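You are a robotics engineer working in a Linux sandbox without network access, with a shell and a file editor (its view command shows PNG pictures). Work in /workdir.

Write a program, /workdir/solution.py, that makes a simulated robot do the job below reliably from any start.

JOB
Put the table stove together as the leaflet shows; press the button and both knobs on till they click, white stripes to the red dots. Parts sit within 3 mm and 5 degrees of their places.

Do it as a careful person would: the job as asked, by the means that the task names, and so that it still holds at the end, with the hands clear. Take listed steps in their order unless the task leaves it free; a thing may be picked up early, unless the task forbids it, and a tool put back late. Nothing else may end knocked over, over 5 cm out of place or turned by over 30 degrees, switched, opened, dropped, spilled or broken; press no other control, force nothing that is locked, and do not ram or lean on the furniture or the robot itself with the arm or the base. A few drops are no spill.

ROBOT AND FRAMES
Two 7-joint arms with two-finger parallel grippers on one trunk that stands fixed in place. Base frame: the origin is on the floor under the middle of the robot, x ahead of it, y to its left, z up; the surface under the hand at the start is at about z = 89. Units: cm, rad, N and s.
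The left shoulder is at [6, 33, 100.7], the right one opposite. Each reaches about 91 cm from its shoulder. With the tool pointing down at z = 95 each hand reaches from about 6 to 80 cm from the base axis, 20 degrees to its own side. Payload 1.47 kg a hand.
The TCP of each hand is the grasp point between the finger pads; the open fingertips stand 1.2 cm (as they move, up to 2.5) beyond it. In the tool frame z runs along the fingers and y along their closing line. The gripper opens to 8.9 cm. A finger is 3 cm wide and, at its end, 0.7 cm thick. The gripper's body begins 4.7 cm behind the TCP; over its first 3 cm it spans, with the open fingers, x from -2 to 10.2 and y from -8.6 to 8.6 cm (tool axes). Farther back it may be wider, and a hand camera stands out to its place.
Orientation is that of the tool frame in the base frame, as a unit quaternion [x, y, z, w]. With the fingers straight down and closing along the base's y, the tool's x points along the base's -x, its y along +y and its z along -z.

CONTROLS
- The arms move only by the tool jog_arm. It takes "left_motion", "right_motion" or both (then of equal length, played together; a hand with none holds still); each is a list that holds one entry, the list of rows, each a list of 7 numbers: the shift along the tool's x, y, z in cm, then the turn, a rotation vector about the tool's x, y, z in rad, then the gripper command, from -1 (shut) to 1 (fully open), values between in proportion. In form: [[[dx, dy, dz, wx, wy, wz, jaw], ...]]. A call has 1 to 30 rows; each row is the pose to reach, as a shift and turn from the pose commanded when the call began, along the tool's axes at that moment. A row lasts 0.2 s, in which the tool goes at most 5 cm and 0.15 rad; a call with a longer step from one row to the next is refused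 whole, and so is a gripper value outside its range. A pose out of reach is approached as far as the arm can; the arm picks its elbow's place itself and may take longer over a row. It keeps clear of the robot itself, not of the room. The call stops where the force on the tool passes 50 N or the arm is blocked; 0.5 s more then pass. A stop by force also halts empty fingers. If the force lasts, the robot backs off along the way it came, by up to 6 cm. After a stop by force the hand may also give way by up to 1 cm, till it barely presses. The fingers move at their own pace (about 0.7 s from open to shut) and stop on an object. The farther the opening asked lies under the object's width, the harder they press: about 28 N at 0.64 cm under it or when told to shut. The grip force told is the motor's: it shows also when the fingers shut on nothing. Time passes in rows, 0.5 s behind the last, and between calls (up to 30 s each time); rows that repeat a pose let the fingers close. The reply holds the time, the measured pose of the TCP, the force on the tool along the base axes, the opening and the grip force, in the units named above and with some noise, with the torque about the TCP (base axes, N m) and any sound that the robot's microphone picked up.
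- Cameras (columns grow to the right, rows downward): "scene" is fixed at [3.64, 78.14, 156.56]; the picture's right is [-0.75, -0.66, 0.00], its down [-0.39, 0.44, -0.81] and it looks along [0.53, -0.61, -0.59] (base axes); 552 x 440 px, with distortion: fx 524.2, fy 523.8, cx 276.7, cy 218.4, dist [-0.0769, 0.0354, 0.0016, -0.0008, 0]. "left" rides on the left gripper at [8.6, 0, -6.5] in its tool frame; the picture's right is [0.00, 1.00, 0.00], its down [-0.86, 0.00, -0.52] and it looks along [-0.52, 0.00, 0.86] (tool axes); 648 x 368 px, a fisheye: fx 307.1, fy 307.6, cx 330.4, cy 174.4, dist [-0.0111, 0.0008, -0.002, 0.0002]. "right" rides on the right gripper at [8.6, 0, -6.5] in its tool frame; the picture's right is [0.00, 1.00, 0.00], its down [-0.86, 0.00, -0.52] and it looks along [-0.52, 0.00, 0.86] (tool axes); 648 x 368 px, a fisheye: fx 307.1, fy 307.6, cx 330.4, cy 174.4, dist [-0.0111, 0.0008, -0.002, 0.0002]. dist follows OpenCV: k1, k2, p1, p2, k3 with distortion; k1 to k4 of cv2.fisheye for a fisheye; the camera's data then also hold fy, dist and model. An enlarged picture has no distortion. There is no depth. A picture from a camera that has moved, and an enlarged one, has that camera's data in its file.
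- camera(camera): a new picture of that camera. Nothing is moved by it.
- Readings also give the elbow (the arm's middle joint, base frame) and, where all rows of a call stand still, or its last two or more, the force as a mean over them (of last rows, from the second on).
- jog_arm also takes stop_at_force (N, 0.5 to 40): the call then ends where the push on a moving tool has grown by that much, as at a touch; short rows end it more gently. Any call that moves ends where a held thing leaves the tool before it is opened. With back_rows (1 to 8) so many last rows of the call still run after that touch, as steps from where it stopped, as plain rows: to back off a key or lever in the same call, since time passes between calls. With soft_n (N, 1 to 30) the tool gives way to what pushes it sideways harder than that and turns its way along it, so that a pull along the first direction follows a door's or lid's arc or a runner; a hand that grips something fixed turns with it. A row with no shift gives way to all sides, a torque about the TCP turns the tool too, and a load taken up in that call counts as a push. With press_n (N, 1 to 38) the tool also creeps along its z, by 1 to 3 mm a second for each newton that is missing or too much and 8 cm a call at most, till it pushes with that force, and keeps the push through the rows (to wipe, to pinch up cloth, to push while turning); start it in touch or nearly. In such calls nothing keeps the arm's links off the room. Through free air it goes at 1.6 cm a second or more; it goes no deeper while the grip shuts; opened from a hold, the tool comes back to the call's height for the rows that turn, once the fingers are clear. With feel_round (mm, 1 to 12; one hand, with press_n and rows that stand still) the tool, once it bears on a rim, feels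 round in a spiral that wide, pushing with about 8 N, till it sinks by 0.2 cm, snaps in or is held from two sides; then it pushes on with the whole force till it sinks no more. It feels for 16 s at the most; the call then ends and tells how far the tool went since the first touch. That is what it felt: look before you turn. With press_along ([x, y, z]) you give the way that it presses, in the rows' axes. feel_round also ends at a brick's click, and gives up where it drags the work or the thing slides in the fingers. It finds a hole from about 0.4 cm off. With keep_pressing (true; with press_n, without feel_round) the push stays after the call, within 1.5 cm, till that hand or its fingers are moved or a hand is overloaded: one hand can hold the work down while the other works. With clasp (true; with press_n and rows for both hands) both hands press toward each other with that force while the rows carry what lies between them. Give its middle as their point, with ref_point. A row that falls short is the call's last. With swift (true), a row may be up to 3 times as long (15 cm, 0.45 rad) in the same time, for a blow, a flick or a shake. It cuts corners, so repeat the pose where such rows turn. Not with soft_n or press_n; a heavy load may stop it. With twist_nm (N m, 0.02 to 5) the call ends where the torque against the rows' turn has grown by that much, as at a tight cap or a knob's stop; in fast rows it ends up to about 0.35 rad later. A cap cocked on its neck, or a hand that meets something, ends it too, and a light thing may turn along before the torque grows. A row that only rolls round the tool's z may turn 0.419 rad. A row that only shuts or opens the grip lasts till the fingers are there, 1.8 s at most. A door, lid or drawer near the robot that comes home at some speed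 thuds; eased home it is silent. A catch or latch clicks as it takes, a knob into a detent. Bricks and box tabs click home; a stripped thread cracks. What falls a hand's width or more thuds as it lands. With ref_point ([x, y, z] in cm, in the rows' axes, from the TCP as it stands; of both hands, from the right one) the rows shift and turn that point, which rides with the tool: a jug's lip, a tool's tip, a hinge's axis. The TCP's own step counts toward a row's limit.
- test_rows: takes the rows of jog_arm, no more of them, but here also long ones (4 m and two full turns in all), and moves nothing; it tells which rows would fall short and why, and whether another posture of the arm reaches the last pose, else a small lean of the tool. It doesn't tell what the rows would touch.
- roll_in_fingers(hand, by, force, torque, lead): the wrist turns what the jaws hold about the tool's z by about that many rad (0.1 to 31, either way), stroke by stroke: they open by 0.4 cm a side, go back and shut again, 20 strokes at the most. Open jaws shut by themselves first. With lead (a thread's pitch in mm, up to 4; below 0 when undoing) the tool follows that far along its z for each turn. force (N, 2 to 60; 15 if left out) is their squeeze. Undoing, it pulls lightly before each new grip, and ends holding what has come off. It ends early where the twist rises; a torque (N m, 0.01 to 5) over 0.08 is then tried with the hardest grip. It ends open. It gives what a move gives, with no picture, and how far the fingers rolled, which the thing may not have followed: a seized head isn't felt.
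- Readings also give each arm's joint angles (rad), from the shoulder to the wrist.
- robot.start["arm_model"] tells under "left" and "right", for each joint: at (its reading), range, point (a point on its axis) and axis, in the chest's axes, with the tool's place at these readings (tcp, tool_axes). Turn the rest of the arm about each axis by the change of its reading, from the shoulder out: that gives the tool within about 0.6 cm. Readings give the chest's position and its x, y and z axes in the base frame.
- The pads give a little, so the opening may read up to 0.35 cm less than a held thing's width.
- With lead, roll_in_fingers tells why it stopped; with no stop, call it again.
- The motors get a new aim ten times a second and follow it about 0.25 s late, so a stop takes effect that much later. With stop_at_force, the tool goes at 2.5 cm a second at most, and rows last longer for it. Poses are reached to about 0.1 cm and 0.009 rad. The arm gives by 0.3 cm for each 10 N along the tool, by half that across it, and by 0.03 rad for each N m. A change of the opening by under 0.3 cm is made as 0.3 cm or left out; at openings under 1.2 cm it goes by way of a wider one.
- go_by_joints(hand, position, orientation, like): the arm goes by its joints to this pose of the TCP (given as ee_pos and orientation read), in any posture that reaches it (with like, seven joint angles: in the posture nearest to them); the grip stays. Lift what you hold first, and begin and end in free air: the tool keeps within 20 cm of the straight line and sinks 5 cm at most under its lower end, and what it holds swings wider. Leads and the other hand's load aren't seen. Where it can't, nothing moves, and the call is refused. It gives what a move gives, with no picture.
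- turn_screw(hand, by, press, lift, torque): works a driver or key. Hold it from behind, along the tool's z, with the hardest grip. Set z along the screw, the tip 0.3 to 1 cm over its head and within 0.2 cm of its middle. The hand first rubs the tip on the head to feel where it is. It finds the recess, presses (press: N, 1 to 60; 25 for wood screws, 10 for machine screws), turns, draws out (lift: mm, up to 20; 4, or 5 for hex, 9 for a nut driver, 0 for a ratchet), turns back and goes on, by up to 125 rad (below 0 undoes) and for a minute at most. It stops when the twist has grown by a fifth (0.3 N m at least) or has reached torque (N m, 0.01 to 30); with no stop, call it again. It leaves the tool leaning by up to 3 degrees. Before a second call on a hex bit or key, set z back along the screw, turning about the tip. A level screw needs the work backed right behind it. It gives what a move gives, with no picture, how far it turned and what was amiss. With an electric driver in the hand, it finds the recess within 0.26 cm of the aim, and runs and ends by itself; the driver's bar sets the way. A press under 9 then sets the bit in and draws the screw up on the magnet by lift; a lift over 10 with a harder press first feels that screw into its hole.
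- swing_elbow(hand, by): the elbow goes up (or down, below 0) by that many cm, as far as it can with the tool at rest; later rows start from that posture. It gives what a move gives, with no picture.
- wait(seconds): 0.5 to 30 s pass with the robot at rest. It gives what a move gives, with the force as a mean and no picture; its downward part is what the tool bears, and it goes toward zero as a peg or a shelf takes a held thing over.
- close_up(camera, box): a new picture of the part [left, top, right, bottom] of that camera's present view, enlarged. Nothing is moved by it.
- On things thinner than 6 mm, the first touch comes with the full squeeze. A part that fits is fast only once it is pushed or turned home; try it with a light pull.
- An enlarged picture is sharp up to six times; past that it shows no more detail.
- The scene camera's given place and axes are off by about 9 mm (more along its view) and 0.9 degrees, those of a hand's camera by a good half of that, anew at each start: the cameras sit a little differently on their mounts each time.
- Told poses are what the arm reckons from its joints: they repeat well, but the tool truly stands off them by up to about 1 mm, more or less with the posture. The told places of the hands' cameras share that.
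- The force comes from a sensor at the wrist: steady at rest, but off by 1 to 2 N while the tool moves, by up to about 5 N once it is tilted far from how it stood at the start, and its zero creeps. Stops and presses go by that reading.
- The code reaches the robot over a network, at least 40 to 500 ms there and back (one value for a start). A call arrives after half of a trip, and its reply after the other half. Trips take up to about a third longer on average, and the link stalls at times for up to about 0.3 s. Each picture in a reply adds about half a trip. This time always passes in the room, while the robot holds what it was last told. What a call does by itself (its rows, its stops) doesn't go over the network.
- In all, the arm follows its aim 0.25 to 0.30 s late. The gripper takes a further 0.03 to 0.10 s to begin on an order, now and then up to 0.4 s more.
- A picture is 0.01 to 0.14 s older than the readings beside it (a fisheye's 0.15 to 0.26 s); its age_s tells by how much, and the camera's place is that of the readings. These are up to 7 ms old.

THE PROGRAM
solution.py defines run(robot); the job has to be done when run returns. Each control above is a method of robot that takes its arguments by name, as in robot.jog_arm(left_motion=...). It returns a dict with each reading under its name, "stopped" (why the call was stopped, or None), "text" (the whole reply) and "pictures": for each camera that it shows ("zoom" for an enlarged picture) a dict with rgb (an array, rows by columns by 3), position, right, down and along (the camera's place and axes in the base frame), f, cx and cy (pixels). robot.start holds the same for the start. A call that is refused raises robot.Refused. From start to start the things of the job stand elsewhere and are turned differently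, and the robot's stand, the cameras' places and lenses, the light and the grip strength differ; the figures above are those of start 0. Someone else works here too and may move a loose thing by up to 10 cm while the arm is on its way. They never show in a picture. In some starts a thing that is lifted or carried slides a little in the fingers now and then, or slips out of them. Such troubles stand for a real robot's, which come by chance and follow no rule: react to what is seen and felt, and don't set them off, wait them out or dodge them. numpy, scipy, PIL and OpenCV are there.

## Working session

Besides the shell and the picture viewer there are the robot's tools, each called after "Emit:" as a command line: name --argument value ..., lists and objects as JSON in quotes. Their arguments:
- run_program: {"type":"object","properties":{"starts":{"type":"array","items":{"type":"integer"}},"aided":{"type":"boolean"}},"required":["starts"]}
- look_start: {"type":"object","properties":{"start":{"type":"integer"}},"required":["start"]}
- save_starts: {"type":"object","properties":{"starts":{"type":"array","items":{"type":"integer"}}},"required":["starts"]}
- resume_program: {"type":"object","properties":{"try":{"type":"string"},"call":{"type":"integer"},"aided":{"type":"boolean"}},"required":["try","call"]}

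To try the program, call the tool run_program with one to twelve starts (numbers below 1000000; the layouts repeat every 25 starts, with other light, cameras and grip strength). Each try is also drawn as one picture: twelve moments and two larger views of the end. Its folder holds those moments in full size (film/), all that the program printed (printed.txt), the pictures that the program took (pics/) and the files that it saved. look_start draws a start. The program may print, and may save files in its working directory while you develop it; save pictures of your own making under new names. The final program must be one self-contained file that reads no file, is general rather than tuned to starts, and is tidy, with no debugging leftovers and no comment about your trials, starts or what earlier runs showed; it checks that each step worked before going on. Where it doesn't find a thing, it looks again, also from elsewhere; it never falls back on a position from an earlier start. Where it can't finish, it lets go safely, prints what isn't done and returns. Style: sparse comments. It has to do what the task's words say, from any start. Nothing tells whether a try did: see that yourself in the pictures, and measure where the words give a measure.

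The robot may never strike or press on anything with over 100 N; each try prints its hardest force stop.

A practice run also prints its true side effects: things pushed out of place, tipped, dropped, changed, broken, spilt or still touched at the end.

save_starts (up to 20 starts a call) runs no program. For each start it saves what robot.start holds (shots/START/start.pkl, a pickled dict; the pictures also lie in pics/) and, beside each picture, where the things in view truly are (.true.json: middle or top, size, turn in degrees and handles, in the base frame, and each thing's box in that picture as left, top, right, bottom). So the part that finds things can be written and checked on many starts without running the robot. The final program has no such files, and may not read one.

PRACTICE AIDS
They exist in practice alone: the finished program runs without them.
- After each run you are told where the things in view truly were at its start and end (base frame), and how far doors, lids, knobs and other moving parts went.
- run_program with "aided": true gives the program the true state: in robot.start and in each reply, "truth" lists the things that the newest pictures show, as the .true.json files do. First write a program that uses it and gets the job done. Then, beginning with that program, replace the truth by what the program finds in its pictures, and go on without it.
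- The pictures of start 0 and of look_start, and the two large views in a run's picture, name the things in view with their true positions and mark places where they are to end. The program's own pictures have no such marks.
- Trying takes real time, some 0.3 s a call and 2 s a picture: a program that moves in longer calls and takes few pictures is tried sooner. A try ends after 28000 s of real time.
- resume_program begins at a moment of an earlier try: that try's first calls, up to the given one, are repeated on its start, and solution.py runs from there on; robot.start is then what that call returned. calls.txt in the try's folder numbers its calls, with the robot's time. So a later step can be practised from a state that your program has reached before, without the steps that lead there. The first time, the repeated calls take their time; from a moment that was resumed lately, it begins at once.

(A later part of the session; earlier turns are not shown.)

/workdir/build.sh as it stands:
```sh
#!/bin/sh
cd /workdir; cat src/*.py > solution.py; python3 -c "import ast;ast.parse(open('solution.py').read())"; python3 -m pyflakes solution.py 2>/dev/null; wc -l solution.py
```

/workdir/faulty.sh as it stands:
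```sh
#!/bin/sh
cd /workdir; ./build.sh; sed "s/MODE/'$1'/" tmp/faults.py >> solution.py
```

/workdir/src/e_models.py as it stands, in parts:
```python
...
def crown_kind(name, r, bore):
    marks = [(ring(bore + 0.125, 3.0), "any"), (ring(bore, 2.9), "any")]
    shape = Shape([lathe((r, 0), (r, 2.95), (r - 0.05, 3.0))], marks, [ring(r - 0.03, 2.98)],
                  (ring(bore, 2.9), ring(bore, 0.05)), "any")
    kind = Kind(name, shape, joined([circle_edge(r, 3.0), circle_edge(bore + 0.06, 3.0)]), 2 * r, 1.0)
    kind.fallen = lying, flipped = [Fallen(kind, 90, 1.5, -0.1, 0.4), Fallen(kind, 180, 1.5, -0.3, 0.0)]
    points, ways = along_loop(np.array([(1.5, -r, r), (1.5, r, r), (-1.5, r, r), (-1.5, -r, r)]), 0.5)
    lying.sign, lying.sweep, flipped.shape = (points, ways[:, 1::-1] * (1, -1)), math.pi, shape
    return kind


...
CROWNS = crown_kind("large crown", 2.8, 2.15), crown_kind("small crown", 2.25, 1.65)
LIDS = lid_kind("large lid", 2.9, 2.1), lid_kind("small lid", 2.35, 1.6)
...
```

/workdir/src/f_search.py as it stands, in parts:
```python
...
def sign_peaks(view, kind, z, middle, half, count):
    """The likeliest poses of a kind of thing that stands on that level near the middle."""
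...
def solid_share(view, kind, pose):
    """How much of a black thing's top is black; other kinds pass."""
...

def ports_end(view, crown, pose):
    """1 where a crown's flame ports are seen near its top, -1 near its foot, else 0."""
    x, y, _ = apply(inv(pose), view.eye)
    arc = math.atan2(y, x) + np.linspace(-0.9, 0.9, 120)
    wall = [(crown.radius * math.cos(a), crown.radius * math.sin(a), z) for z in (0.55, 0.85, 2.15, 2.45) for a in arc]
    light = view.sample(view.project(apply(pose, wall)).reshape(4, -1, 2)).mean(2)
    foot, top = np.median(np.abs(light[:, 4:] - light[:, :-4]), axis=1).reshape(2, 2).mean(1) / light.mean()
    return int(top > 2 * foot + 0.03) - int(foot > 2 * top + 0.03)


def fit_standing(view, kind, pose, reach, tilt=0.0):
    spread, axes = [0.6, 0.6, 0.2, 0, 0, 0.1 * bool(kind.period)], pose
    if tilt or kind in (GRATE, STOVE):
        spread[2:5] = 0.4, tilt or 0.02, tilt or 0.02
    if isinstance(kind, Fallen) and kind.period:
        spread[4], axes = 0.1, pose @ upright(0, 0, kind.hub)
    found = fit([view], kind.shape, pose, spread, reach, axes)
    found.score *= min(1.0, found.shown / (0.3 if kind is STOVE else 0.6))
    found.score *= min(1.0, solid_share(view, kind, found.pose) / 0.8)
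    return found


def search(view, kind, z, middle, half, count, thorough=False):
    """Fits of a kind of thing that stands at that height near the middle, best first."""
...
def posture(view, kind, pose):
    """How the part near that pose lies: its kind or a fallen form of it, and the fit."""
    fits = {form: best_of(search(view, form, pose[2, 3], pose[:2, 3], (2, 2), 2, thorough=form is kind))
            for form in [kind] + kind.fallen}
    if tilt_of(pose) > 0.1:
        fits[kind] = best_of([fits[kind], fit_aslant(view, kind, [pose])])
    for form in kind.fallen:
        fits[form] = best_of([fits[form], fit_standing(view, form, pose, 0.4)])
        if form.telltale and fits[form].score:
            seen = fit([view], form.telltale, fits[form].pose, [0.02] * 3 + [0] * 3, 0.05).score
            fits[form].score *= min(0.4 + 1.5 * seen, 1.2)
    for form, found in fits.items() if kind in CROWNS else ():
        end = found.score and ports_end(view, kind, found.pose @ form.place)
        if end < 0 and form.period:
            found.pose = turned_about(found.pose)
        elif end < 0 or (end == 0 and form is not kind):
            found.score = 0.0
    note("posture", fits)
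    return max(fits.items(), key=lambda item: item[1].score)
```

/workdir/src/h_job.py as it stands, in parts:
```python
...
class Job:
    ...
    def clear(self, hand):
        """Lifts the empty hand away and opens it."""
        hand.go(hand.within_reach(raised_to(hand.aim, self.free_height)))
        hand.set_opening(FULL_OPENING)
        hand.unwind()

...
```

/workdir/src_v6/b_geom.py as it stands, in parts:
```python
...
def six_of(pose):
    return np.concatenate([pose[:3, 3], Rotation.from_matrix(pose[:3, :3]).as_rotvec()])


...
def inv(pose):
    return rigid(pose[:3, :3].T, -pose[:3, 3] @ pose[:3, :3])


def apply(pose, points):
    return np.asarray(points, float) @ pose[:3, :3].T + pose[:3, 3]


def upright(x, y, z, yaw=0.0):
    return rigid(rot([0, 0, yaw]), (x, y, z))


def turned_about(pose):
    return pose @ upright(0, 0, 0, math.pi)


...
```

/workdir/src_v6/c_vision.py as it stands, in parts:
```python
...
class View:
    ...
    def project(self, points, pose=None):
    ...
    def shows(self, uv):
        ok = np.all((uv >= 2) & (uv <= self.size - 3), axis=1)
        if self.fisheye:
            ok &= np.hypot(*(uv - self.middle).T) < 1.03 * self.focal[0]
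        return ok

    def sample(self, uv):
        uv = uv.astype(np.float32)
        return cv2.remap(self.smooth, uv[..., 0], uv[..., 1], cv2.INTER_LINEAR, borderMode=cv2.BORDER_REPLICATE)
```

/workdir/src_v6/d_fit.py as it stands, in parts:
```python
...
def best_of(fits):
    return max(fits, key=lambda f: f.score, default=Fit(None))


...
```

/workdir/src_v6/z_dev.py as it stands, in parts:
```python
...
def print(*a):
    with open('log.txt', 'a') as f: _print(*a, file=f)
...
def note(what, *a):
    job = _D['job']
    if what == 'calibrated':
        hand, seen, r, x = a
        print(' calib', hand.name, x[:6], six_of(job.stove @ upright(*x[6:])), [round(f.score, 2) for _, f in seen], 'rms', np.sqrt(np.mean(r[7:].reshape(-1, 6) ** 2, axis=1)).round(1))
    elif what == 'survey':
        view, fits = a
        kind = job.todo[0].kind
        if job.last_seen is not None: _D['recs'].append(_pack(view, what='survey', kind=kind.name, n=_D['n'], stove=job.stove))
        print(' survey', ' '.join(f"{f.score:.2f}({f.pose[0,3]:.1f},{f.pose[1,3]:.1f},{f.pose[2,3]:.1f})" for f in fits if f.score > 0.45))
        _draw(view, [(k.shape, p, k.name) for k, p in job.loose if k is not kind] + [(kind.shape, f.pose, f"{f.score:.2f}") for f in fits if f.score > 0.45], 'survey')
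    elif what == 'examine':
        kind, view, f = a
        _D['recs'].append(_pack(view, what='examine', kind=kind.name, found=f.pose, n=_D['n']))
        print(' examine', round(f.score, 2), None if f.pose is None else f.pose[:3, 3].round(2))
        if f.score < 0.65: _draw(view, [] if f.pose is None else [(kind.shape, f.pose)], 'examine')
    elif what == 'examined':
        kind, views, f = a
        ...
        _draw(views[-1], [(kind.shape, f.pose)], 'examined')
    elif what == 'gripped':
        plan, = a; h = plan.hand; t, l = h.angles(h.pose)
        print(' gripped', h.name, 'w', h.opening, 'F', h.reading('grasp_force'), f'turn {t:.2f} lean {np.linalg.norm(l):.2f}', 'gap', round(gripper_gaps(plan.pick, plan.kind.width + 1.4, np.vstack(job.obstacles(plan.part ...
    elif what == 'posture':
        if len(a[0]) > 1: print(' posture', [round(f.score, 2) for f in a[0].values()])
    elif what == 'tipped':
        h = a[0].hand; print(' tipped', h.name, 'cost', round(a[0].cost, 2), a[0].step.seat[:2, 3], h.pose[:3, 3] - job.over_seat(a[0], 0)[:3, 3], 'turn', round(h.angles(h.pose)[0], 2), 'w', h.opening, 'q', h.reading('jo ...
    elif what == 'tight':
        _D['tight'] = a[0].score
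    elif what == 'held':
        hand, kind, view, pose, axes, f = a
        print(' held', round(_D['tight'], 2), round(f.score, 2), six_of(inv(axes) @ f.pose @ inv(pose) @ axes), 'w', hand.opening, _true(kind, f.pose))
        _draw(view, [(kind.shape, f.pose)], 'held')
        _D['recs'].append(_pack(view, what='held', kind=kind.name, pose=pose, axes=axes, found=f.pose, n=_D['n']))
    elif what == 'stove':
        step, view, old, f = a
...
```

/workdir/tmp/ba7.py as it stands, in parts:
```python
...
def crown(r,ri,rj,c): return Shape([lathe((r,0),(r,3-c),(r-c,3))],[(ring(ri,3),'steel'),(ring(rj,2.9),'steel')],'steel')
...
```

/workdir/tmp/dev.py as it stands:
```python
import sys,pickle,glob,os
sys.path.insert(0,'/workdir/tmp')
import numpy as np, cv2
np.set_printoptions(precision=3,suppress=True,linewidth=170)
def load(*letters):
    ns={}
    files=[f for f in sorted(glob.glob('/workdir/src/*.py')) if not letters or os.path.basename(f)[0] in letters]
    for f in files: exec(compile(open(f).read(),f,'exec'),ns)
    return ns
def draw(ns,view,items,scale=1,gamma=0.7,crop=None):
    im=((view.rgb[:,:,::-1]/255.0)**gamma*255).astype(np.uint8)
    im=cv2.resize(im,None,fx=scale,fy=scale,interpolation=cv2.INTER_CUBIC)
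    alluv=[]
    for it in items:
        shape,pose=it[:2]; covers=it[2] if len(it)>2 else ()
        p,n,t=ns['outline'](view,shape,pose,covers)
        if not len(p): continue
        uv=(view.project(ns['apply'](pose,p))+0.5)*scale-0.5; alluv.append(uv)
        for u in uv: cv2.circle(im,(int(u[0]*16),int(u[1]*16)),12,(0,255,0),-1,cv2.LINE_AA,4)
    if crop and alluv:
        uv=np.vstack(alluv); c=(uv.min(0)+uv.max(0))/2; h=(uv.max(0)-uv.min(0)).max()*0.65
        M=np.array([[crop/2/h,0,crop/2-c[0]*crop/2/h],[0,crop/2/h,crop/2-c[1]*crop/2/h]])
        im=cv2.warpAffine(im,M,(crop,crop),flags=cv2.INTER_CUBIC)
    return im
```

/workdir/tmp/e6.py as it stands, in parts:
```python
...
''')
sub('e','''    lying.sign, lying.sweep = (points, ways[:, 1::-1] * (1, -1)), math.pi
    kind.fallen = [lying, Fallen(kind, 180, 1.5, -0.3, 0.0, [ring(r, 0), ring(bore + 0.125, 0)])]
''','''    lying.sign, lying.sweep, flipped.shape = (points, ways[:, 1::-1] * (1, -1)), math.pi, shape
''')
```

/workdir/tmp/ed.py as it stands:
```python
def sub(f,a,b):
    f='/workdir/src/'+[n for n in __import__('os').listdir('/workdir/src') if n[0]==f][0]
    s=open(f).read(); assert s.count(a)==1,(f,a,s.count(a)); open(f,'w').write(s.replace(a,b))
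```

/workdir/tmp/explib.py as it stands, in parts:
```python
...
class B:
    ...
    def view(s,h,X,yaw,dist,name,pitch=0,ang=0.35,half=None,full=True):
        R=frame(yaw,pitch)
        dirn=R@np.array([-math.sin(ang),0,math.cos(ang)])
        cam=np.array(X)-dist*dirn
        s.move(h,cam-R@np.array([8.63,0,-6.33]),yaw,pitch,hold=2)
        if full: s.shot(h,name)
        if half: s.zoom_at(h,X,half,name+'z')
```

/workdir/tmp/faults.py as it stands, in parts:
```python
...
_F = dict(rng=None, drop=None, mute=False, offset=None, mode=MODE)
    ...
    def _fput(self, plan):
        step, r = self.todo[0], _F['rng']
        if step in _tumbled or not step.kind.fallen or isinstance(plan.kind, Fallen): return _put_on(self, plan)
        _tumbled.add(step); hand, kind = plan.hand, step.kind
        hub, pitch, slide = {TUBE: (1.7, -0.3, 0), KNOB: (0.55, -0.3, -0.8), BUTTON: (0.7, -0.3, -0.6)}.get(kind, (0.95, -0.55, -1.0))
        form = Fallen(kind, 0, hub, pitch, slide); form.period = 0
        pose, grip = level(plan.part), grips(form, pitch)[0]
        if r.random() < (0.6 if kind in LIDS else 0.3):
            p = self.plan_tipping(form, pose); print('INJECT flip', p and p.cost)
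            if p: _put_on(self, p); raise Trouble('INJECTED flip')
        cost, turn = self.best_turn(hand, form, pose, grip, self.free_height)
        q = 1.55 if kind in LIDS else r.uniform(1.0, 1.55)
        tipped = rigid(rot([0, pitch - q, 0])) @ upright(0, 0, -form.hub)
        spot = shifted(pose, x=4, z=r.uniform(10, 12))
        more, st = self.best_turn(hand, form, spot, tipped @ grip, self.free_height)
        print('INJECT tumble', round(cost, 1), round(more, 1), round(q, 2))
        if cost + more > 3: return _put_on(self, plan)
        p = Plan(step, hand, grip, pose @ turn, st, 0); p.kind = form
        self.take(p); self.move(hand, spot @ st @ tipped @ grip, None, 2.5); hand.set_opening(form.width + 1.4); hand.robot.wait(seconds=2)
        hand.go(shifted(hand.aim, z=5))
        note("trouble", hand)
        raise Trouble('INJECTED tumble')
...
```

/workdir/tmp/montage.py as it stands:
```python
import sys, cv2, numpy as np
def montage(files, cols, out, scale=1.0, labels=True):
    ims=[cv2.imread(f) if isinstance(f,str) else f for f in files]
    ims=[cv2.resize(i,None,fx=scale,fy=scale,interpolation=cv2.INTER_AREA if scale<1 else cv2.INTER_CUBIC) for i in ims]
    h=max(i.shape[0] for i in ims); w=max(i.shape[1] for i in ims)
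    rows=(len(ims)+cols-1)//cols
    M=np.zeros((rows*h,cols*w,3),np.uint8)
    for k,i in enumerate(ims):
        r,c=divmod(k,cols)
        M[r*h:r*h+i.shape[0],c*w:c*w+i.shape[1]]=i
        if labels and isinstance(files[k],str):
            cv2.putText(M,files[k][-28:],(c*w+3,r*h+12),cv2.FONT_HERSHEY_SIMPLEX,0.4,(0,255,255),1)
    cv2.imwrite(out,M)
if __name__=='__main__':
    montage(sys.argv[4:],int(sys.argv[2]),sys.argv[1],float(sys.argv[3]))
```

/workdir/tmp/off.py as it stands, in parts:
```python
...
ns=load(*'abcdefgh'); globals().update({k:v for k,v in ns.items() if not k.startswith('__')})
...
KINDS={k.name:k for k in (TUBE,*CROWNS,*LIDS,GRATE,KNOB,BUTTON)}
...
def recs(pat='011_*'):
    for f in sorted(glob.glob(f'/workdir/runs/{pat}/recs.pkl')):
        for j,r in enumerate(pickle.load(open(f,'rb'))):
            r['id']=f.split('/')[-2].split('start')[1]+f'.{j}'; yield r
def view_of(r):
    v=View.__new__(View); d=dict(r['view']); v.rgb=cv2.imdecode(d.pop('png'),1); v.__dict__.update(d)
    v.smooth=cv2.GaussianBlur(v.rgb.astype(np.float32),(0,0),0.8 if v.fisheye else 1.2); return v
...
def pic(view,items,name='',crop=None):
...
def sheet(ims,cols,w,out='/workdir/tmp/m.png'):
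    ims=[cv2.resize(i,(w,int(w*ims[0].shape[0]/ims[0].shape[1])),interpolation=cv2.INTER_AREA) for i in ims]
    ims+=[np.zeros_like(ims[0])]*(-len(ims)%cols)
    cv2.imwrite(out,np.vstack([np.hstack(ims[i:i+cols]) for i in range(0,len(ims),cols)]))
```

```bash
cd /workdir && python3 - <<'EOF'
s=open('tmp/faults.py').read()
s=s.replace("if step in _tumbled or not step.kind.fallen or","if step in _tumbled or ('crowns' in _F['mode'] and step.kind not in CROWNS) or not step.kind.fallen or")
s=s.replace("BUTTON: (0.7, -0.3, -0.6)}","BUTTON: (0.7, -0.3, -0.6), CROWNS[0]: (1.5, -0.3, 0), CROWNS[1]: (1.5, -0.3, 0)}")
s=s.replace("(0.6 if kind in LIDS else 0.3)","(0.6 if kind in LIDS or kind in CROWNS else 0.3)")
s+='''
if 'crowns' in _F['mode']:
    _ls = leaflet_steps
    def leaflet_steps(): return _ls()[:4]
'''
open('tmp/faults.py','w').write(s)
EOF
./faulty.sh 'tumble crowns quick'; cat tmp/tum.py
```

```text
1590 solution.py
import sys,re
for d in sys.argv[1:]:
    print('=====',d); out=[]; skip=False; seen=set()
    for l in open(d+'/log.txt'):
        l=re.sub(r'np.float64\(([\d.]+)\)',r'\1',l.rstrip())
        if l.startswith('STEP'): skip=False; out.append('\n'+l.replace("on the stove's ",'')+':') if not skip else 0; continue
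        if skip and not l.startswith(('GAVE','DOUBT','TROUB','Trace')): continue
        w=l.split()
        if not w: continue
        if w[0]=='survey': out.append('s'); continue
        if w[0]=='posture':
            v=eval(l[9:]); m=max(v); out.append(f'p{v.index(m)}:{m:.2f}'.replace('0.','.') if m>0.4 else 'p-'); continue
        if w[0]=='examined': m=re.search(r'd=\[(.*)\] yaw.* tilt (\d+)',l); out.append(f"[tilt {m.group(2)} d{max(abs(float(x)) for x in m.group(1).split()):.1f}]" if m else '[?]'); continue
        if w[0]=='gripped': out.append(f'grip({w[1][0]} w{w[3]} t{w[7]} l{w[9]})'); continue
        if w[0]=='tipped': out.append('TIP('+re.sub(' +',' ',' '.join(l.split(']')[0].split()[3:]))+']'+l.split('turn')[1].split('q')[0]+')'); continue
        if w[0]=='check': out.append('check '+w[1]+' tilt '+w[-1]); continue
        if w[0]=='TROUBLE': seen=set(); continue
        if l.startswith('       '):
            if l not in seen and (w[-1]!='0' or 'ALL' in __import__('os').environ): out.append('{'+' '.join(w[-5:])+'}')
            seen.add(l); continue
        if l.startswith("INJECT drop at"): out.append("DROP"+re.sub(" +"," ",l.split("stove")[1])); continue
        if w[0] in('held','stove','lowered','calib','pull','examine') or l.endswith("['TOUCH']") or 'INJECTED' in l or 'snap' in l or 'thud' in l or ('hardest press' in l and 'leant' not in l): continue
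        out.append('<'+re.sub(' +',' ',l.split("'s left:")[-1].split("'s right:")[-1]).strip()[:130]+'>')
    s=' '.join(out); s=re.sub(r'(?:(?:s|p-) ){6,}',lambda m:f'({len(m.group(0).split())} fruitless) ',s); print('\n'.join(x[:900] for x in s.split('\n')))
```

Emit:
run_program --starts '[1,2,3]' --aided true

```text
start 1: the program ran to its end; ended at 417 s after 246 calls; force stops 0; side effects: none; picture: runs/039_start1/film.png
truly, at the start (base frame, cm): table stove middle [63.9, 9.1, 92.6], turned -86.0 degrees; brass mixing tube middle [52.1, 49.2, 90.5], turned -95.0 degrees; large burner crown middle [59.5, 47.9, 90.9], turned -95.0 degrees; large burner lid middle [58.8, 38.4, 90.1], turned -95.0 degrees; stove grate middle [75.8, 45.1, 91.8], turned -23.0 degrees; brass mixing tube middle [52.8, -19.2, 90.5], turned 106.0 degrees; small burner crown middle [57.9, -20.9, 90.9], turned -84.0 degrees; small burner lid middle [58.9, -30.4, 90.1], turned -84.0 degrees; stove grate middle [82.0, -26.3, 91.8], turned 74.0 degrees; stove knob middle [51.2, 38.3, 90.6], turned -95.0 degrees; stove knob middle [51.5, -31.9, 90.6], turned -84.0 degrees; igniter button middle [50.9, -26.2, 90.1], turned -84.0 degrees; white stove parts tray middle [64.4, -25.0, 89.5], turned -84.0 degrees
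truly, at the end (base frame, cm): table stove middle [63.9, 9.1, 92.6], turned -86.0 degrees; brass mixing tube middle [65.5, 19.0, 96.1], turned -120.0 degrees; large burner crown middle [65.5, 19.0, 96.5], turned -145.0 degrees; large burner lid middle [58.8, 38.4, 90.1], turned -95.0 degrees; stove grate middle [75.8, 45.1, 91.8], turned -23.0 degrees; brass mixing tube middle [66.9, -0.6, 96.1], turned 124.0 degrees; small burner crown middle [66.9, -0.5, 96.5], turned 24.0 degrees; small burner lid middle [58.9, -30.4, 90.1], turned -84.0 degrees; stove grate middle [82.0, -26.3, 91.8], turned 74.0 degrees; stove knob middle [51.2, 38.3, 90.6], turned -95.0 degrees; stove knob middle [51.5, -31.9, 90.6], turned -84.0 degrees; igniter button middle [50.9, -26.2, 90.1], turned -84.0 degrees; grey stove parts tray middle [65.1, 42.7, 89.5], turned -95.0 degrees; white stove parts tray middle [64.4, -25.0, 89.5], turned -84.0 degrees

start 2: the program ran to its end; ended at 686 s after 337 calls; force stops 0; side effects: none; picture: runs/039_start2/film.png
truly, at the start (base frame, cm): table stove middle [58.0, 9.5, 92.6], turned -94.0 degrees; brass mixing tube middle [40.8, 49.6, 90.5], turned -92.0 degrees; large burner crown middle [48.3, 48.6, 90.9], turned -92.0 degrees; large burner lid middle [49.4, 40.3, 90.1], turned 70.0 degrees; stove grate middle [68.3, 40.1, 91.8], turned -96.0 degrees; brass mixing tube middle [43.1, -18.9, 90.5], turned -88.0 degrees; small burner crown middle [49.2, -18.7, 90.9], turned -17.0 degrees; small burner lid middle [50.9, -28.9, 90.1], turned -88.0 degrees; stove grate middle [69.5, -24.6, 91.8], turned 136.0 degrees; stove knob middle [40.4, 38.6, 90.6], turned -92.0 degrees; stove knob middle [43.5, -29.9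, 90.6], turned -88.0 degrees; igniter button middle [43.3, -24.1, 90.1], turned -88.0 degrees; white stove parts tray middle [56.8, -23.9, 89.5], turned -88.0 degrees
truly, at the end (base frame, cm): table stove middle [58.0, 9.5, 92.6], turned -94.0 degrees; brass mixing tube middle [61.1, 19.1, 96.1], turned -143.0 degrees; large burner crown middle [48.9, 43.5, 91.8], turned 20.0 degrees; large burner lid middle [49.4, 40.2, 90.1], turned 71.0 degrees; stove grate middle [68.3, 40.1, 91.8], turned -96.0 degrees; brass mixing tube middle [59.6, -0.5, 96.1], turned -100.0 degrees; small burner crown middle [56.7, -18.0, 91.7], turned -31.0 degrees; small burner lid middle [50.9, -28.9, 90.1], turned -88.0 degrees; stove grate middle [69.5, -24.6, 91.8], turned 136.0 degrees; stove knob middle [40.4, 38.6, 90.6], turned -92.0 degrees; stove knob middle [43.4, -29.9, 90.6], turned -88.0 degrees; igniter button middle [43.2, -24.1, 90.1], turned -88.0 degrees; grey stove parts tray middle [54.1, 43.6, 89.5], turned -92.0 degrees; white stove parts tray middle [56.7, -23.9, 89.5], turned -88.0 degrees

start 3: the program ran to its end; ended at 918 s after 460 calls; force stops 0; side effects: none; picture: runs/039_start3/film.png
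truly, at the start (base frame, cm): table stove middle [60.7, -6.5, 92.6], turned -90.0 degrees; brass mixing tube middle [46.5, 33.1, 90.5], turned -87.0 degrees; large burner crown middle [54.1, 32.9, 90.9], turned -87.0 degrees; large burner lid middle [55.9, 23.3, 90.1], turned 133.0 degrees; stove grate middle [71.7, 26.3, 91.8], turned 74.0 degrees; brass mixing tube middle [49.9, -34.3, 90.5], turned -70.0 degrees; small burner crown middle [58.5, -37.1, 90.9], turned -85.0 degrees; small burner lid middle [56.7, -46.5, 90.1], turned -85.0 degrees; stove grate middle [70.2, -40.4, 92.0], turned -85.0 degrees; stove knob middle [47.2, 22.1, 90.6], turned -87.0 degrees; stove knob middle [49.3, -47.9, 90.6], turned -85.0 degrees; igniter button middle [48.8, -42.1, 90.1], turned -85.0 degrees; grey stove parts tray middle [60.3, 28.4, 89.5], turned -87.0 degrees
truly, at the end (base frame, cm): table stove middle [60.7, -6.5, 92.6], turned -90.0 degrees; brass mixing tube middle [63.1, 3.3, 96.1], turned -120.0 degrees; large burner crown middle [58.8, 32.2, 92.2], turned -46.0 degrees; large burner lid middle [55.9, 23.3, 90.1], turned 133.0 degrees; stove grate middle [71.7, 26.3, 91.8], turned 74.0 degrees; brass mixing tube middle [63.1, -16.3, 96.1], turned -56.0 degrees; small burner crown middle [52.6, -5.3, 97.3], turned -15.0 degrees; small burner lid middle [56.7, -46.5, 90.1], turned -85.0 degrees; stove grate middle [70.2, -40.4, 92.0], turned -85.0 degrees; stove knob middle [47.2, 22.1, 90.6], turned -87.0 degrees; stove knob middle [49.3, -47.9, 90.6], turned -85.0 degrees; igniter button middle [48.8, -42.1, 90.1], turned -85.0 degrees; grey stove parts tray middle [60.3, 28.4, 89.5], turned -87.0 degrees; white stove parts tray middle [62.2, -41.1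, 89.5], turned -85.0 degrees
```

```bash
cd /workdir && python3 tmp/tum.py runs/039* | cut -c1-1000; awk '/STEP large crown/,/STEP small crown/' runs/039_start2/log.txt | cut -c1-200 | head -40
```

```text
===== runs/039_start1

STEP tube left call 39 t 60.3: s p0:.90 p0:.95 [tilt 0 d0.1] grip(l w2.39 t-0.07 l0.00) check 0.82 tilt 0 
STEP tube right call 64 t 98.7: s p0:.81 p0:.93 [tilt 0 d0.1] grip(r w2.36 t-0.29 l0.20) check 0.8 tilt 0 
STEP large crown left call 97 t 142.7: s p0:.77 p- s p0:.81 p0:.63 [tilt 0 d0.1] <INJECT flip 0.22128900875649113> grip(l w5.59 t-0.05 l0.30) TIP(0.22 [-10.5 0.] -0.77 w 5.59 ) p1:.74 p1:.61 [tilt 90 d0.1] grip(r w5.55 t1.24 l0.19) TIP(3.4 [-12.4 -13.5] 0.86 w 5.55 ) p0:.75 p0:.66 [tilt 0 d0.0] grip(l w5.59 t-0.13 l0.00) check 0.7 tilt 0 
STEP small crown right call 174 t 283.9: s p0:.81 p0:.75 [tilt 0 d0.0] <INJECT flip 0.29745279424826826> grip(r w4.48 t0.04 l0.30) TIP(0.3 [-10.5 0.] 0.96 w 4.48 ) p1:.69 p1:.94 [tilt 90 d0.1] grip(l w4.48 t-1.04 l0.10) TIP(0.83 [-10.5 0.] -0.77 w 4.48 ) p0:.72 p0:.63 [tilt 0 d0.1] grip(r w4.48 t0.11 l0.20) check 0.77 tilt 0 <All parts are on.> <END calls 246 cpu 39.6 elbow 16.1 wind [1.043 0.738 1.63 ] j6 0.752>
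===== runs/039_start2

STEP tube left call 37 t 66.4: s p0:.95 p0:.96 [tilt 0 d0.1] grip(l w2.37 t0.08 l0.00) check 0.8 tilt 0 
STEP tube right call 62 t 111.5: s p0:.93 p0:.93 [tilt 0 d0.0] grip(r w2.37 t-0.10 l0.01) <78 jog_arm ['stopped in row 6 (right hand): the held thing left the tool; the commanded pose is now the measured one']> {[42.2, -17.0, 90.5] -77.0 77} <the right hand stopped short: stopped in row 6 (right hand): the held thing left the tool; the commanded pose is now the measured > s p1:.94 p1:.94 [tilt 77 d0.0] grip(r w2.26 t1.36 l0.01) <WIND 104 right [ 1.234 0.272 -0.766 2.103 1.792 1.031 -2.203] [49.87, 9.02, 98.12]> TIP(0.64 [-10.5 0.] 0.72 w 2.18 ) <WIND 105 right [ 1.234 0.272 -0.768 2.103 1.792 1.031 -2.203] [49.87, 9.02, 98.12]> p0:.94 p0:.95 [tilt 0 d0.1] grip(l w2.41 t-0.05 l0.00) check 0.8 tilt 0 
STEP large crown left call 131 t 237.6: s p0:.76 p0:.82 [tilt 0 d0.1] <INJECT tumble 0.2 0.4 1.0> grip(l w5.59 t0.43 l0.30) {[48.9, 43.5, 91.8] 20.0 158} (24 fruitless) <GAVE UP the large crown on the stove's left could not be put on> <DOUBTFUL> 
STEP small crown right call 257 t 518.9: s p0:.73 p0:.75 [tilt 0 d0.0] <INJECT tumble 0.2 0.6 1.35> grip(r w4.48 t-0.32 l0.30) <ELBOW 278 [4.59, -49.5, 125.4] [52.46, -19.98, 104.69]> {[48.9, 43.5, 91.8] 20.0 158} {[56.7, -18.0, 91.7] -31.0 90} (7 fruitless) p1:.70 p1:.48 (6 fruitless) <GAVE UP the small crown on the stove's right could not be put on> <DOUBTFUL> <All parts are on.> <END calls 337 cpu 99.6 elbow 6.3 wind [0.928 1.122 1.792] j6 0.548>
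===== runs/039_start3

STEP tube left call 39 t 59.8: s p0:.93 p0:.97 [tilt 0 d0.2] grip(l w2.2 t0.00 l0.05) check 0.82 tilt 0 
STEP tube right call 64 t 97.4: s p0:.92 p0:.92 [tilt 0 d0.1] grip(r w2.4 t0.03 l0.00) check 0.83 tilt 0 
STEP large crown left call 93 t 138.6: s p0:.79 p0:.61 [tilt 0 d0.1] <INJECT tumble 0.1 0.5 1.22> grip(l w5.48 t0.00 l0.30) {[58.8, 32.2, 92.2] -46.0 90} (8 fruitless) <150 jog_arm ['right hand out of reach, approached as far as the arm can: row 20 (row 20: the arm would meet the other arm; short b> <the right hand stopped short: out of reach> (12 fruitless) <198 jog_arm ['right hand out of reach, approached as far as the arm can: row 19 (row 19: the arm would meet the other arm; short b> <the right hand stopped short: out of reach> (6 fruitless) <221 jog_arm ['right hand out of reach, approached as far as the arm can: row 19 (row 19: the arm would meet the other arm; short b> <the right hand stopped short: out of reach> s <229 jog_arm ['right hand out of reach, approached as far as the arm can: row 20 (row 20: the arm would meet the other arm; short b> <the right hand stopped short: out
STEP small crown right call 319 t 625.0: s p0:.74 p0:.76 [tilt 0 d0.1] <INJECT flip 0.22047957194494555> grip(r w4.44 t0.08 l0.30) TIP(0.22 [-10.5 0.] 0.8 w 4.44 ) p1:.86 p1:.48 s p1:.58 (22 fruitless) <GAVE UP the small crown on the stove's right could not be put on> <DOUBTFUL> <All parts are on.> <END calls 460 cpu 179.8 elbow 30.1 wind [1.101 0.841 1.611] j6 0.932>
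STEP large crown on the stove's left call 131 t 237.6
 survey 0.81(48.3,48.6,89.3) 0.62(50.0,39.6,89.3)
 posture [0.76, 0.0, 0.0]
 examine 0.76 [48.3  48.45 89.41]
 posture [0.82, 0.0, 0.0]
 examine 0.82 [48.24 48.56 89.41]
 examined 0.83 [48.296 48.478 89.413  0.     0.     0.   ] TRUE d=[ 0.004  0.122 -0.013] yaw -2.0 tilt 0
INJECT tumble 0.2 0.4 1.0
 gripped left w 5.59 F 27.1 turn 0.43 lean 0.30 gap 1.83
     151 jog_arm ['heard: thud']
TROUBLE at call 153 [ 51.69  47.59 106.98] w 6.99
       large burner crown [48.9, 43.5, 91.8] 20.0 158
       small burner crown [49.2, -18.7, 90.9] -17.0 0
       large burner crown [48.9, 43.5, 91.8] 20.0 158
       small burner crown [49.2, -18.7, 90.9] -17.0 0
large crown on the stove's left: INJECTED tumble
 survey 0.57(48.6,44.2,89.3) 0.55(34.6,39.2,89.3) 0.53(48.9,43.1,89.3) 0.52(41.2,39.2,89.3) 0.74(33.3,32.2,89.3) 0.67(33.3,38.7,89.3) 0.65(33.2,29.9,89.3) 0.65(33.3,27.7,89.3) 0.64(33.0,34.4,89.3) 0.6
 posture [0.19, 0.0, 0.0]
 examine 0.19 [31.18 29.9  89.47]
 survey 0.52(48.7,43.0,89.3) 0.49(48.5,44.6,89.3) 0.48(49.7,42.6,89.3) 0.48(67.8,49.1,89.3) 0.74(33.2,27.3,89.3) 0.69(33.3,38.4,89.3) 0.67(33.1,32.3,89.3) 0.65(33.1,29.7,89.3) 0.62(33.3,35.3,89.3) 0.5
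 posture [0.28, 0.0, 0.0]
 examine 0.28 [31.15 28.82 89.35]
 survey 0.56(48.6,44.3,89.3) 0.52(48.8,43.1,89.3) 0.51(49.7,39.7,89.3) 0.46(40.3,37.1,89.3) 0.67(33.0,28.3,89.3) 0.66(33.2,29.7,89.3) 0.64(33.2,32.2,89.3) 0.62(33.3,35.3,89.3) 0.61(33.2,38.2,89.3) 0.6
 posture [0.23, 0.0, 0.0]
 examine 0.23 [31.73 26.07 89.29]
 survey 0.53(49.6,43.2,89.3) 0.47(48.3,44.9,89.3) 0.46(41.4,36.7,89.3) 0.46(50.2,38.7,89.3) 0.61(35.2,41.1,89.3) 0.58(35.4,35.6,89.3) 0.53(50.2,39.0,89.3) 0.48(48.7,42.4,89.3) 0.46(35.3,27.2,89.3) 0.4
 posture [0.16, 0.0, 0.0]
 examine 0.16 [33.95 39.08 89.24]
 survey 0.54(50.6,39.1,89.3) 0.50(48.8,43.8,89.3) 0.45(49.7,42.3,89.3) 0.68(35.2,40.9,89.3) 0.54(50.0,39.1,89.3) 0.53(35.7,35.8,89.3) 0.50(35.2,34.3,89.3) 0.58(50.0,39.5,89.3) 0.57(49.2,40.6,89.3) 0.5
 posture [0.23, 0.0, 0.0]
 examine 0.23 [32.67 41.03 89.3 ]
 survey 0.59(50.6,39.0,89.3) 0.58(49.9,42.4,89.3) 0.48(41.4,37.6,89.3) 0.62(34.9,40.8,89.3) 0.62(49.8,39.8,89.3) 0.62(48.8,43.0,89.3) 0.59(35.6,36.1,89.3) 0.57(35.5,34.5,89.3) 0.52(35.2,32.3,89.3) 0.5
 posture [0.35, 0.0, 0.0]
 examine 0.35 [49.53 40.18 88.62]
 survey 0.50(48.5,44.6,89.3) 0.45(48.7,43.0,89.3) 0.72(33.2,27.9,89.3) 0.72(33.2,32.2,89.3) 0.66(33.3,38.3,89.3) 0.65(49.0,44.7,89.3) 0.62(33.2,33.8,89.3) 0.59(33.1,35.6,89.3) 0.57(66.8,49.3,89.3) 0.5
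 posture [0.28, 0.0, 0.0]
 examine 0.28 [31.01 31.41 89.29]
 survey 0.55(48.8,43.0,89.3) 0.51(49.7,39.7,89.3) 0.50(48.5,44.6,89.3) 0.48(50.1,42.7,89.3) 0.68(33.2,28.3,89.3) 0.63(33.3,32.5,89.3) 0.61(33.3,36.9,89.3) 0.61(33.3,35.0,89.3) 0.60(33.3,38.4,89.3) 0.6
 posture [0.21, 0.0, 0.0]
 examine 0.21 [31.48 35.48 89.43]
```

```bash
cd /workdir && awk '/STEP large crown/,/STEP small crown/' runs/039_start3/log.txt | cut -c1-330 | sed -n 14,36p; cd tmp; cat > cr5.py <<'EOF'
from off import *
ims=[]
for r in recs('039_*'):
    if r['what']=='examine' and 'crown' in r['kind'] and r['found'] is not None:
        T=[t for t in r['truth'] or [] if r['kind'].split()[0] in t['name'] and 'crown' in t['name'] and t['tilt']>45 and np.hypot(*(np.array(t['centre'][:2])-r['found'][:2,3]))<3]
        if T:
            v=view_of(r); k=KINDS[r['kind']]
            form,f=posture(v,k,upright(*T[0]['centre'][:2],95 if T[0]['centre'][2]>94 else 89.3))
            print(r['id'],T[0]['centre'],T[0]['tilt'],([k]+k.fallen).index(form),round(f.score,2))
            ims.append(pic(v,[(form.shape,f.pose)] if f.pose is not None else [],r['id']+f' {f.score:.2f}'))
sheet(ims[:12],4,330)
EOF
python3 cr5.py
```

```text
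       small burner crown [58.5, -37.1, 90.9] -85.0 0
large crown on the stove's left: INJECTED tumble
 survey 0.46(76.9,28.2,89.3) 0.60(33.2,27.0,89.3) 0.58(33.0,24.2,89.3) 0.54(33.3,28.3,89.3) 0.52(33.0,18.6,89.3) 0.52(73.4,19.7,89.3) 0.52(33.5,30.5,89.3) 0.48(33.1,17.1,89.3) 0.53(55.8,23.7,89.3) 0.45(46.9,20.7,89.3)
 survey 0.61(56.0,22.6,89.3) 0.69(38.1,12.1,89.3) 0.60(34.3,14.1,89.3) 0.55(33.7,20.9,89.3) 0.54(69.4,31.3,89.3) 0.51(33.8,25.0,89.3) 0.50(34.0,27.0,89.3) 0.50(34.5,18.6,89.3) 0.48(34.3,17.0,89.3) 0.55(55.9,23.3,89.3)
 posture [0.19, 0.0, 0.0]
 examine 0.19 [37.22 11.55 89.31]
 survey 0.60(56.0,22.6,89.3) 0.49(73.5,20.6,89.3) 0.61(34.0,24.6,89.3) 0.61(34.0,27.6,89.3) 0.60(34.2,22.6,89.3) 0.56(33.9,13.6,89.3) 0.52(34.0,14.6,89.3) 0.51(34.1,18.4,89.3) 0.49(69.4,31.3,89.3) 0.59(55.9,23.3,89.3)
 posture [0.12, 0.0, 0.0]
 examine 0.12 [33.24 22.82 89.37]
 survey 0.55(55.9,23.3,89.3) 0.50(56.4,22.1,89.3) 0.62(33.8,26.0,89.3) 0.59(34.3,27.2,89.3) 0.58(34.1,22.0,89.3) 0.58(69.4,31.2,89.3) 0.54(33.9,29.2,89.3) 0.53(34.0,18.5,89.3) 0.52(34.2,12.9,89.3) 0.48(34.6,16.2,89.3) 0.55(55.9,23.3,89.3) 0.46(37.7,13.4,89.3) 0.45(47.0,20.5,89.3)
 posture [0.1, 0.0, 0.0]
 examine 0.1 [32.07 25.89 89.33]
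 survey 0.53(55.6,24.5,89.3) 0.53(55.8,23.3,89.3) 0.58(32.9,26.5,89.3) 0.50(32.9,31.0,89.3) 0.48(33.3,19.6,89.3) 0.47(32.7,23.3,89.3) 0.47(55.7,23.6,89.3) 0.46(46.9,20.7,89.3)
     150 jog_arm ['right hand out of reach, approached as far as the arm can: row 20 (row 20: the arm would meet the other arm; short by 3.8 cm and 0.035 rad)']
large crown on the stove's left: the right hand stopped short: out of reach
 survey 0.48(36.8,16.9,89.3) 0.48(74.0,21.7,89.3) 0.71(37.9,16.1,89.2) 0.55(33.0,27.9,89.3) 0.53(33.2,22.9,89.3) 0.53(33.1,26.3,89.3) 0.52(33.4,31.6,89.3) 0.48(33.0,19.5,89.3) 0.47(33.1,24.1,89.3) 0.49(55.7,23.6,89.3) 0.45(74.3,22.4,89.3) 0.45(75.7,22.9,89.3)
 posture [0.2, 0.0, 0.0]
 examine 0.2 [36.89 14.52 89.13]
 survey 0.54(55.8,23.4,89.3) 0.66(67.8,31.1,89.3) 0.55(32.8,25.1,89.3) 0.51(33.4,30.8,89.3) 0.50(33.0,19.5,89.3) 0.48(32.8,17.0,89.3) 0.48(75.5,22.0,89.3) 0.48(33.1,27.7,89.3) 0.46(33.4,21.4,89.3) 0.49(75.6,22.9,89.3) 0.48(55.8,23.6,89.3) 0.48(77.5,29.4,89.2) 0.47(47.0,20.7,89.3)
 posture [0.11, 0.0, 0.0]
 examine 0.11 [67.8  29.46 89.27]
 survey 0.46(55.9,23.2,89.3) 0.46(74.1,21.9,89.3) 0.59(32.9,26.3,89.3) 0.56(33.1,27.2,89.3) 0.55(33.3,23.2,89.3) 0.49(73.5,19.6,89.3) 0.47(32.9,17.7,89.3) 0.46(33.4,20.5,89.3) 0.45(32.9,29.1,89.3)
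 survey 0.55(55.9,22.5,89.3) 0.47(73.8,22.7,89.3) 0.65(38.0,11.8,89.3) 0.61(34.4,22.5,89.3) 0.59(34.2,26.5,89.3) 0.58(34.0,13.3,89.3) 0.58(33.9,20.3,89.3) 0.56(33.9,28.2,89.3) 0.54(33.8,18.5,89.3) 0.50(34.1,14.9,89.3) 0.58(55.9,23.3,89.3)
1.13 [57.5, 7.7, 97.8] 90 1 0.75
1.14 [57.5, 7.7, 97.8] 90 0 0.12
1.21 [54.7, 9.4, 97.3] 90 1 0.69
1.22 [54.7, 9.4, 97.3] 90 0 0.32
2.48 [56.7, -18.0, 91.7] 90 1 0.69
2.49 [56.7, -18.0, 91.7] 90 0 0.31
3.61 [52.6, -5.3, 97.3] 90 1 0.86
3.62 [52.6, -5.3, 97.3] 90 0 0.3
```

View /workdir/tmp/m.png

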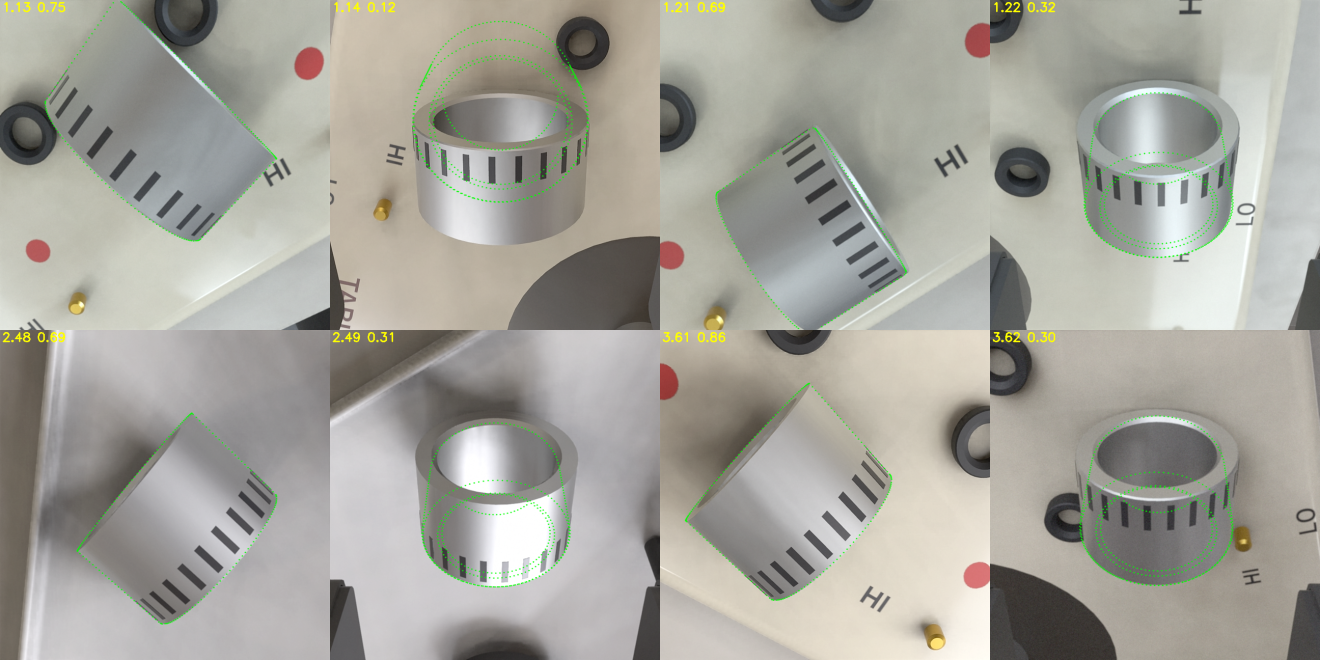

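```bash
cd /workdir/tmp && cat > e8.py <<'EOF'
from ed import sub
sub('f','''    for form, found in fits.items() if kind in CROWNS else ():
        end = found.score and ports_end(view, kind, found.pose @ form.place)
        if end < 0 and form.period:
            found.pose = turned_about(found.pose)
        elif end < 0 or (end == 0 and form is not kind):
            found.score = 0.0
''','')
sub('f','''def ports_end(view, crown, pose):
    """1 where a crown's flame ports are seen near its top, -1 near its foot, else 0."""
    x, y, _ = apply(inv(pose), view.eye)
    arc = math.atan2(y, x) + np.linspace(-0.9, 0.9, 120)
    wall = [(crown.radius * math.cos(a), crown.radius * math.sin(a), z) for z in (0.55, 0.85, 2.15, 2.45) for a in arc]
    light = view.sample(view.project(apply(pose, wall)).reshape(4, -1, 2)).mean(2)
    foot, top = np.median(np.abs(light[:, 4:] - light[:, :-4]), axis=1).reshape(2, 2).mean(1) / light.mean()
    return int(top > 2 * foot + 0.03) - int(foot > 2 * top + 0.03)
''','''def ports_agree(view, kind, pose):
    """Whether a crown's flame ports, which ring its top, speak for a fallen form, or not against the upright one."""
    pose, r = pose @ kind.place, kind.width / 2
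    x, y, _ = apply(inv(pose), view.eye)
    arc = math.atan2(y, x) + np.linspace(-0.9, 0.9, 120)
    wall = [(r * math.cos(a), r * math.sin(a), z) for z in (0.55, 0.85, 2.15, 2.45) for a in arc]
    light = view.sample(view.project(apply(pose, wall)).reshape(4, -1, 2)).mean(2)
    foot, top = np.median(np.abs(light[:, 4:] - light[:, :-4]), axis=1).reshape(2, 2).mean(1) / (light.mean() + 1)
    note("ports", foot, top)
    return top > 2 * foot + 0.02 if isinstance(kind, Fallen) else foot < 2 * top + 0.03
''')
sub('f','''    found.score *= min(1.0, solid_share(view, kind, found.pose) / 0.8)
''','''    found.score *= min(1.0, solid_share(view, kind, found.pose) / 0.8)
    if kind.name.endswith("crown") and not ports_agree(view, kind, found.pose):
        found.score *= 0.4
''')
sub('e','''    lying.sign, lying.sweep, flipped.shape = (points, ways[:, 1::-1] * (1, -1)), math.pi, shape
''','''    lying.sign, lying.sweep = (points, ways[:, 1::-1] * (1, -1)), math.pi
    flipped.sign, flipped.shape = kind.sign, shape
''')
sub('z','''    elif what == 'tight':''','''    elif what == 'ports':
        pass
    elif what == 'tight':''')
EOF
python3 e8.py; cat > cr6.py <<'EOF'
from off import *
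ims=[]; prev=None; P=[]
ns['note']=lambda w,*a: P.append(np.round(a,3)) if w=='ports' else None
for r in recs('039_*'):
    if 'crown' not in r['kind']: continue
    k=KINDS[r['kind']]
    T=[t for t in r['truth'] or [] if r['kind'].split()[0] in t['name'] and 'crown' in t['name'] and t['tilt']==90]
    if not T: continue
    c=np.array(T[0]['centre'])
    if r['what']=='examine' and r['found'] is not None and np.hypot(*(c[:2]-r['found'][:2,3]))<3:
        v=view_of(r)
        start=prev if prev is not None and np.hypot(*(c[:2]-prev[:2,3]))<1 else upright(*c[:2],95 if c[2]>94 else 89.3)
        form,f=posture(v,k,start); prev=f.pose
        print(r['id'],c,([k]+k.fallen).index(form),round(f.score,2),six_of(f.pose).round(2))
        ims.append(pic(v,[(form.shape,f.pose)] if f.pose is not None else [],r['id']+f' {f.score:.2f}'))
    if r['what']=='survey' and c[2]<94:
        v=view_of(r); lying=k.fallen[0]
        if not v.shows(v.project(c))[0]: continue
        pk=sign_peaks(v,lying,89.3,c[:2]+(3,0),(30,25),40); d=[np.hypot(*(p[:2,3]-c[:2])) for p in pk]
        rank=next((i for i,x in enumerate(d) if x<0.9),None)
        f=best_of(fit_standing(v,lying,upright(*c[:2],89.3,a),0.6) for a in np.arange(12)*np.pi/6); P.clear(); ports_agree(v,lying,f.pose); pp=P[-1]
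        fs=search(v,lying,89.3,c[:2]+(3,0),(30,25),10)
        print('   survey',r['id'],'rank',rank,'true',round(f.score,2),pp,[(round(float(x.score),2),round(float(np.hypot(*(x.pose[:2,3]-c[:2]))),1)) for x in fs[:2]])
sheet(ims[:12],4,330)
EOF
python3 cr6.py | head -50
```

```text
1.13 [57.5  7.7 97.8] 1 0.75 [57.52  7.58 95.07 -0.    0.    1.9 ]
1.14 [57.5  7.7 97.8] 1 0.61 [57.64  7.49 94.97 -0.03  0.02  1.91]
1.21 [54.7  9.4 97.3] 1 0.62 [54.7   9.47 95.02  0.03  0.03 -1.52]
1.22 [54.7  9.4 97.3] 1 0.94 [54.7   9.27 95.05 -0.   -0.   -1.5 ]
   survey 2.41 rank None true 0.84 [0.014 0.102] [(0.33, 1.4), (0.3, 33.7)]
   survey 2.42 rank 30 true 0.83 [0.012 0.077] [(0.49, 12.3), (0.34, 18.0)]
   survey 2.43 rank 12 true 0.78 [0.012 0.112] [(0.3, 18.0), (0.28, 33.4)]
   survey 2.45 rank 15 true 0.77 [0.013 0.11 ] [(0.59, 34.5), (0.44, 17.8)]
   survey 2.47 rank 12 true 0.86 [0.012 0.114] [(0.43, 12.1), (0.42, 17.8)]
2.48 [ 56.7 -18.   91.7] 1 0.69 [ 56.79 -18.05  89.43  -0.01  -0.01  -2.09]
2.49 [ 56.7 -18.   91.7] 1 0.48 [ 56.63 -18.29  89.48  -0.14  -0.08  -2.09]
   survey 2.50 rank 16 true 0.87 [0.015 0.082] [(0.46, 12.2), (0.36, 24.1)]
   survey 2.52 rank 31 true 0.86 [0.013 0.078] [(0.6, 12.2), (0.34, 24.1)]
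   survey 2.54 rank 33 true 0.79 [0.012 0.079] [(0.52, 12.3), (0.37, 18.7)]
   survey 3.10 rank None true 0.59 [0.016 0.071] [(0.45, 19.8), (0.36, 19.3)]
   survey 3.11 rank None true 0.24 [0.055 0.019] [(0.33, 19.9), (0.26, 28.9)]
   survey 3.13 rank None true 0.58 [0.017 0.063] [(0.26, 26.6), (0.25, 25.3)]
   survey 3.15 rank None true 0.6 [0.016 0.064] [(0.33, 19.5), (0.25, 25.8)]
   survey 3.17 rank None true 0.62 [0.021 0.069] [(0.35, 18.6), (0.22, 26.5)]
   survey 3.18 rank None true 0.51 [0.019 0.073] [(0.28, 18.8), (0.27, 26.6)]
   survey 3.20 rank None true 0.52 [0.019 0.065] [(0.3, 19.1), (0.25, 9.7)]
   survey 3.22 rank None true 0.66 [0.018 0.068] [(0.33, 19.5), (0.33, 19.3)]
   survey 3.23 rank None true 0.7 [0.016 0.061] [(0.27, 29.1), (0.25, 25.2)]
   survey 3.25 rank None true 0.64 [0.017 0.058] [(0.27, 26.8), (0.23, 26.1)]
   survey 3.27 rank None true 0.59 [0.014 0.067] [(0.29, 28.9), (0.28, 18.0)]
   survey 3.29 rank None true 0.65 [0.02  0.067] [(0.26, 19.0), (0.23, 29.7)]
   survey 3.30 rank None true 0.49 [0.018 0.064] [(0.27, 19.3), (0.22, 26.6)]
   survey 3.31 rank None true 0.55 [0.018 0.062] [(0.28, 28.9), (0.23, 26.4)]
   survey 3.33 rank None true 0.57 [0.017 0.062] [(0.37, 19.6), (0.28, 18.3)]
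   survey 3.35 rank None true 0.63 [0.014 0.059] [(0.34, 17.9), (0.28, 28.9)]
   survey 3.36 rank None true 0.6 [0.016 0.073] [(0.26, 26.3), (0.24, 25.7)]
   survey 3.37 rank None true 0.61 [0.018 0.065] [(0.29, 9.1), (0.23, 27.0)]
   survey 3.39 rank None true 0.22 [0.028 0.033] [(0.2, 28.1), (0.2, 30.2)]
   survey 3.40 rank None true 0.67 [0.018 0.059] [(0.23, 25.2), (0.23, 26.8)]
   survey 3.41 rank None true 0.68 [0.016 0.067] [(0.31, 18.9), (0.23, 26.5)]
   survey 3.42 rank None true 0.64 [0.019 0.066] [(0.25, 28.8), (0.24, 24.9)]
   survey 3.44 rank None true 0.52 [0.011 0.062] [(0.3, 28.7), (0.26, 19.4)]
   survey 3.46 rank None true 0.29 [0.059 0.019] [(0.35, 19.8), (0.28, 18.0)]
   survey 3.47 rank None true 0.61 [0.018 0.069] [(0.2, 28.1), (0.2, 26.3)]
   survey 3.48 rank None true 0.61 [0.017 0.055] [(0.3, 19.6), (0.24, 24.7)]
   survey 3.49 rank None true 0.52 [0.016 0.07 ] [(0.35, 19.0), (0.24, 25.9)]
   survey 3.51 rank None true 0.57 [0.022 0.069] [(0.27, 19.2), (0.22, 25.5)]
   survey 3.52 rank None true 0.73 [0.011 0.052] [(0.26, 28.7), (0.24, 25.4)]
   survey 3.54 rank None true 0.64 [0.018 0.058] [(0.26, 19.5), (0.26, 28.6)]
   survey 3.56 rank None true 0.65 [0.017 0.059] [(0.28, 28.8), (0.26, 31.2)]
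   survey 3.58 rank None true 0.53 [0.02  0.072] [(0.33, 18.9), (0.23, 26.7)]
3.61 [52.6 -5.3 97.3] 1 0.86 [52.55 -5.3  95.05 -0.01 -0.01 -1.83]
3.62 [52.6 -5.3 97.3] 1 0.48 [52.69 -5.02 94.9   0.07  0.06 -1.81]
```

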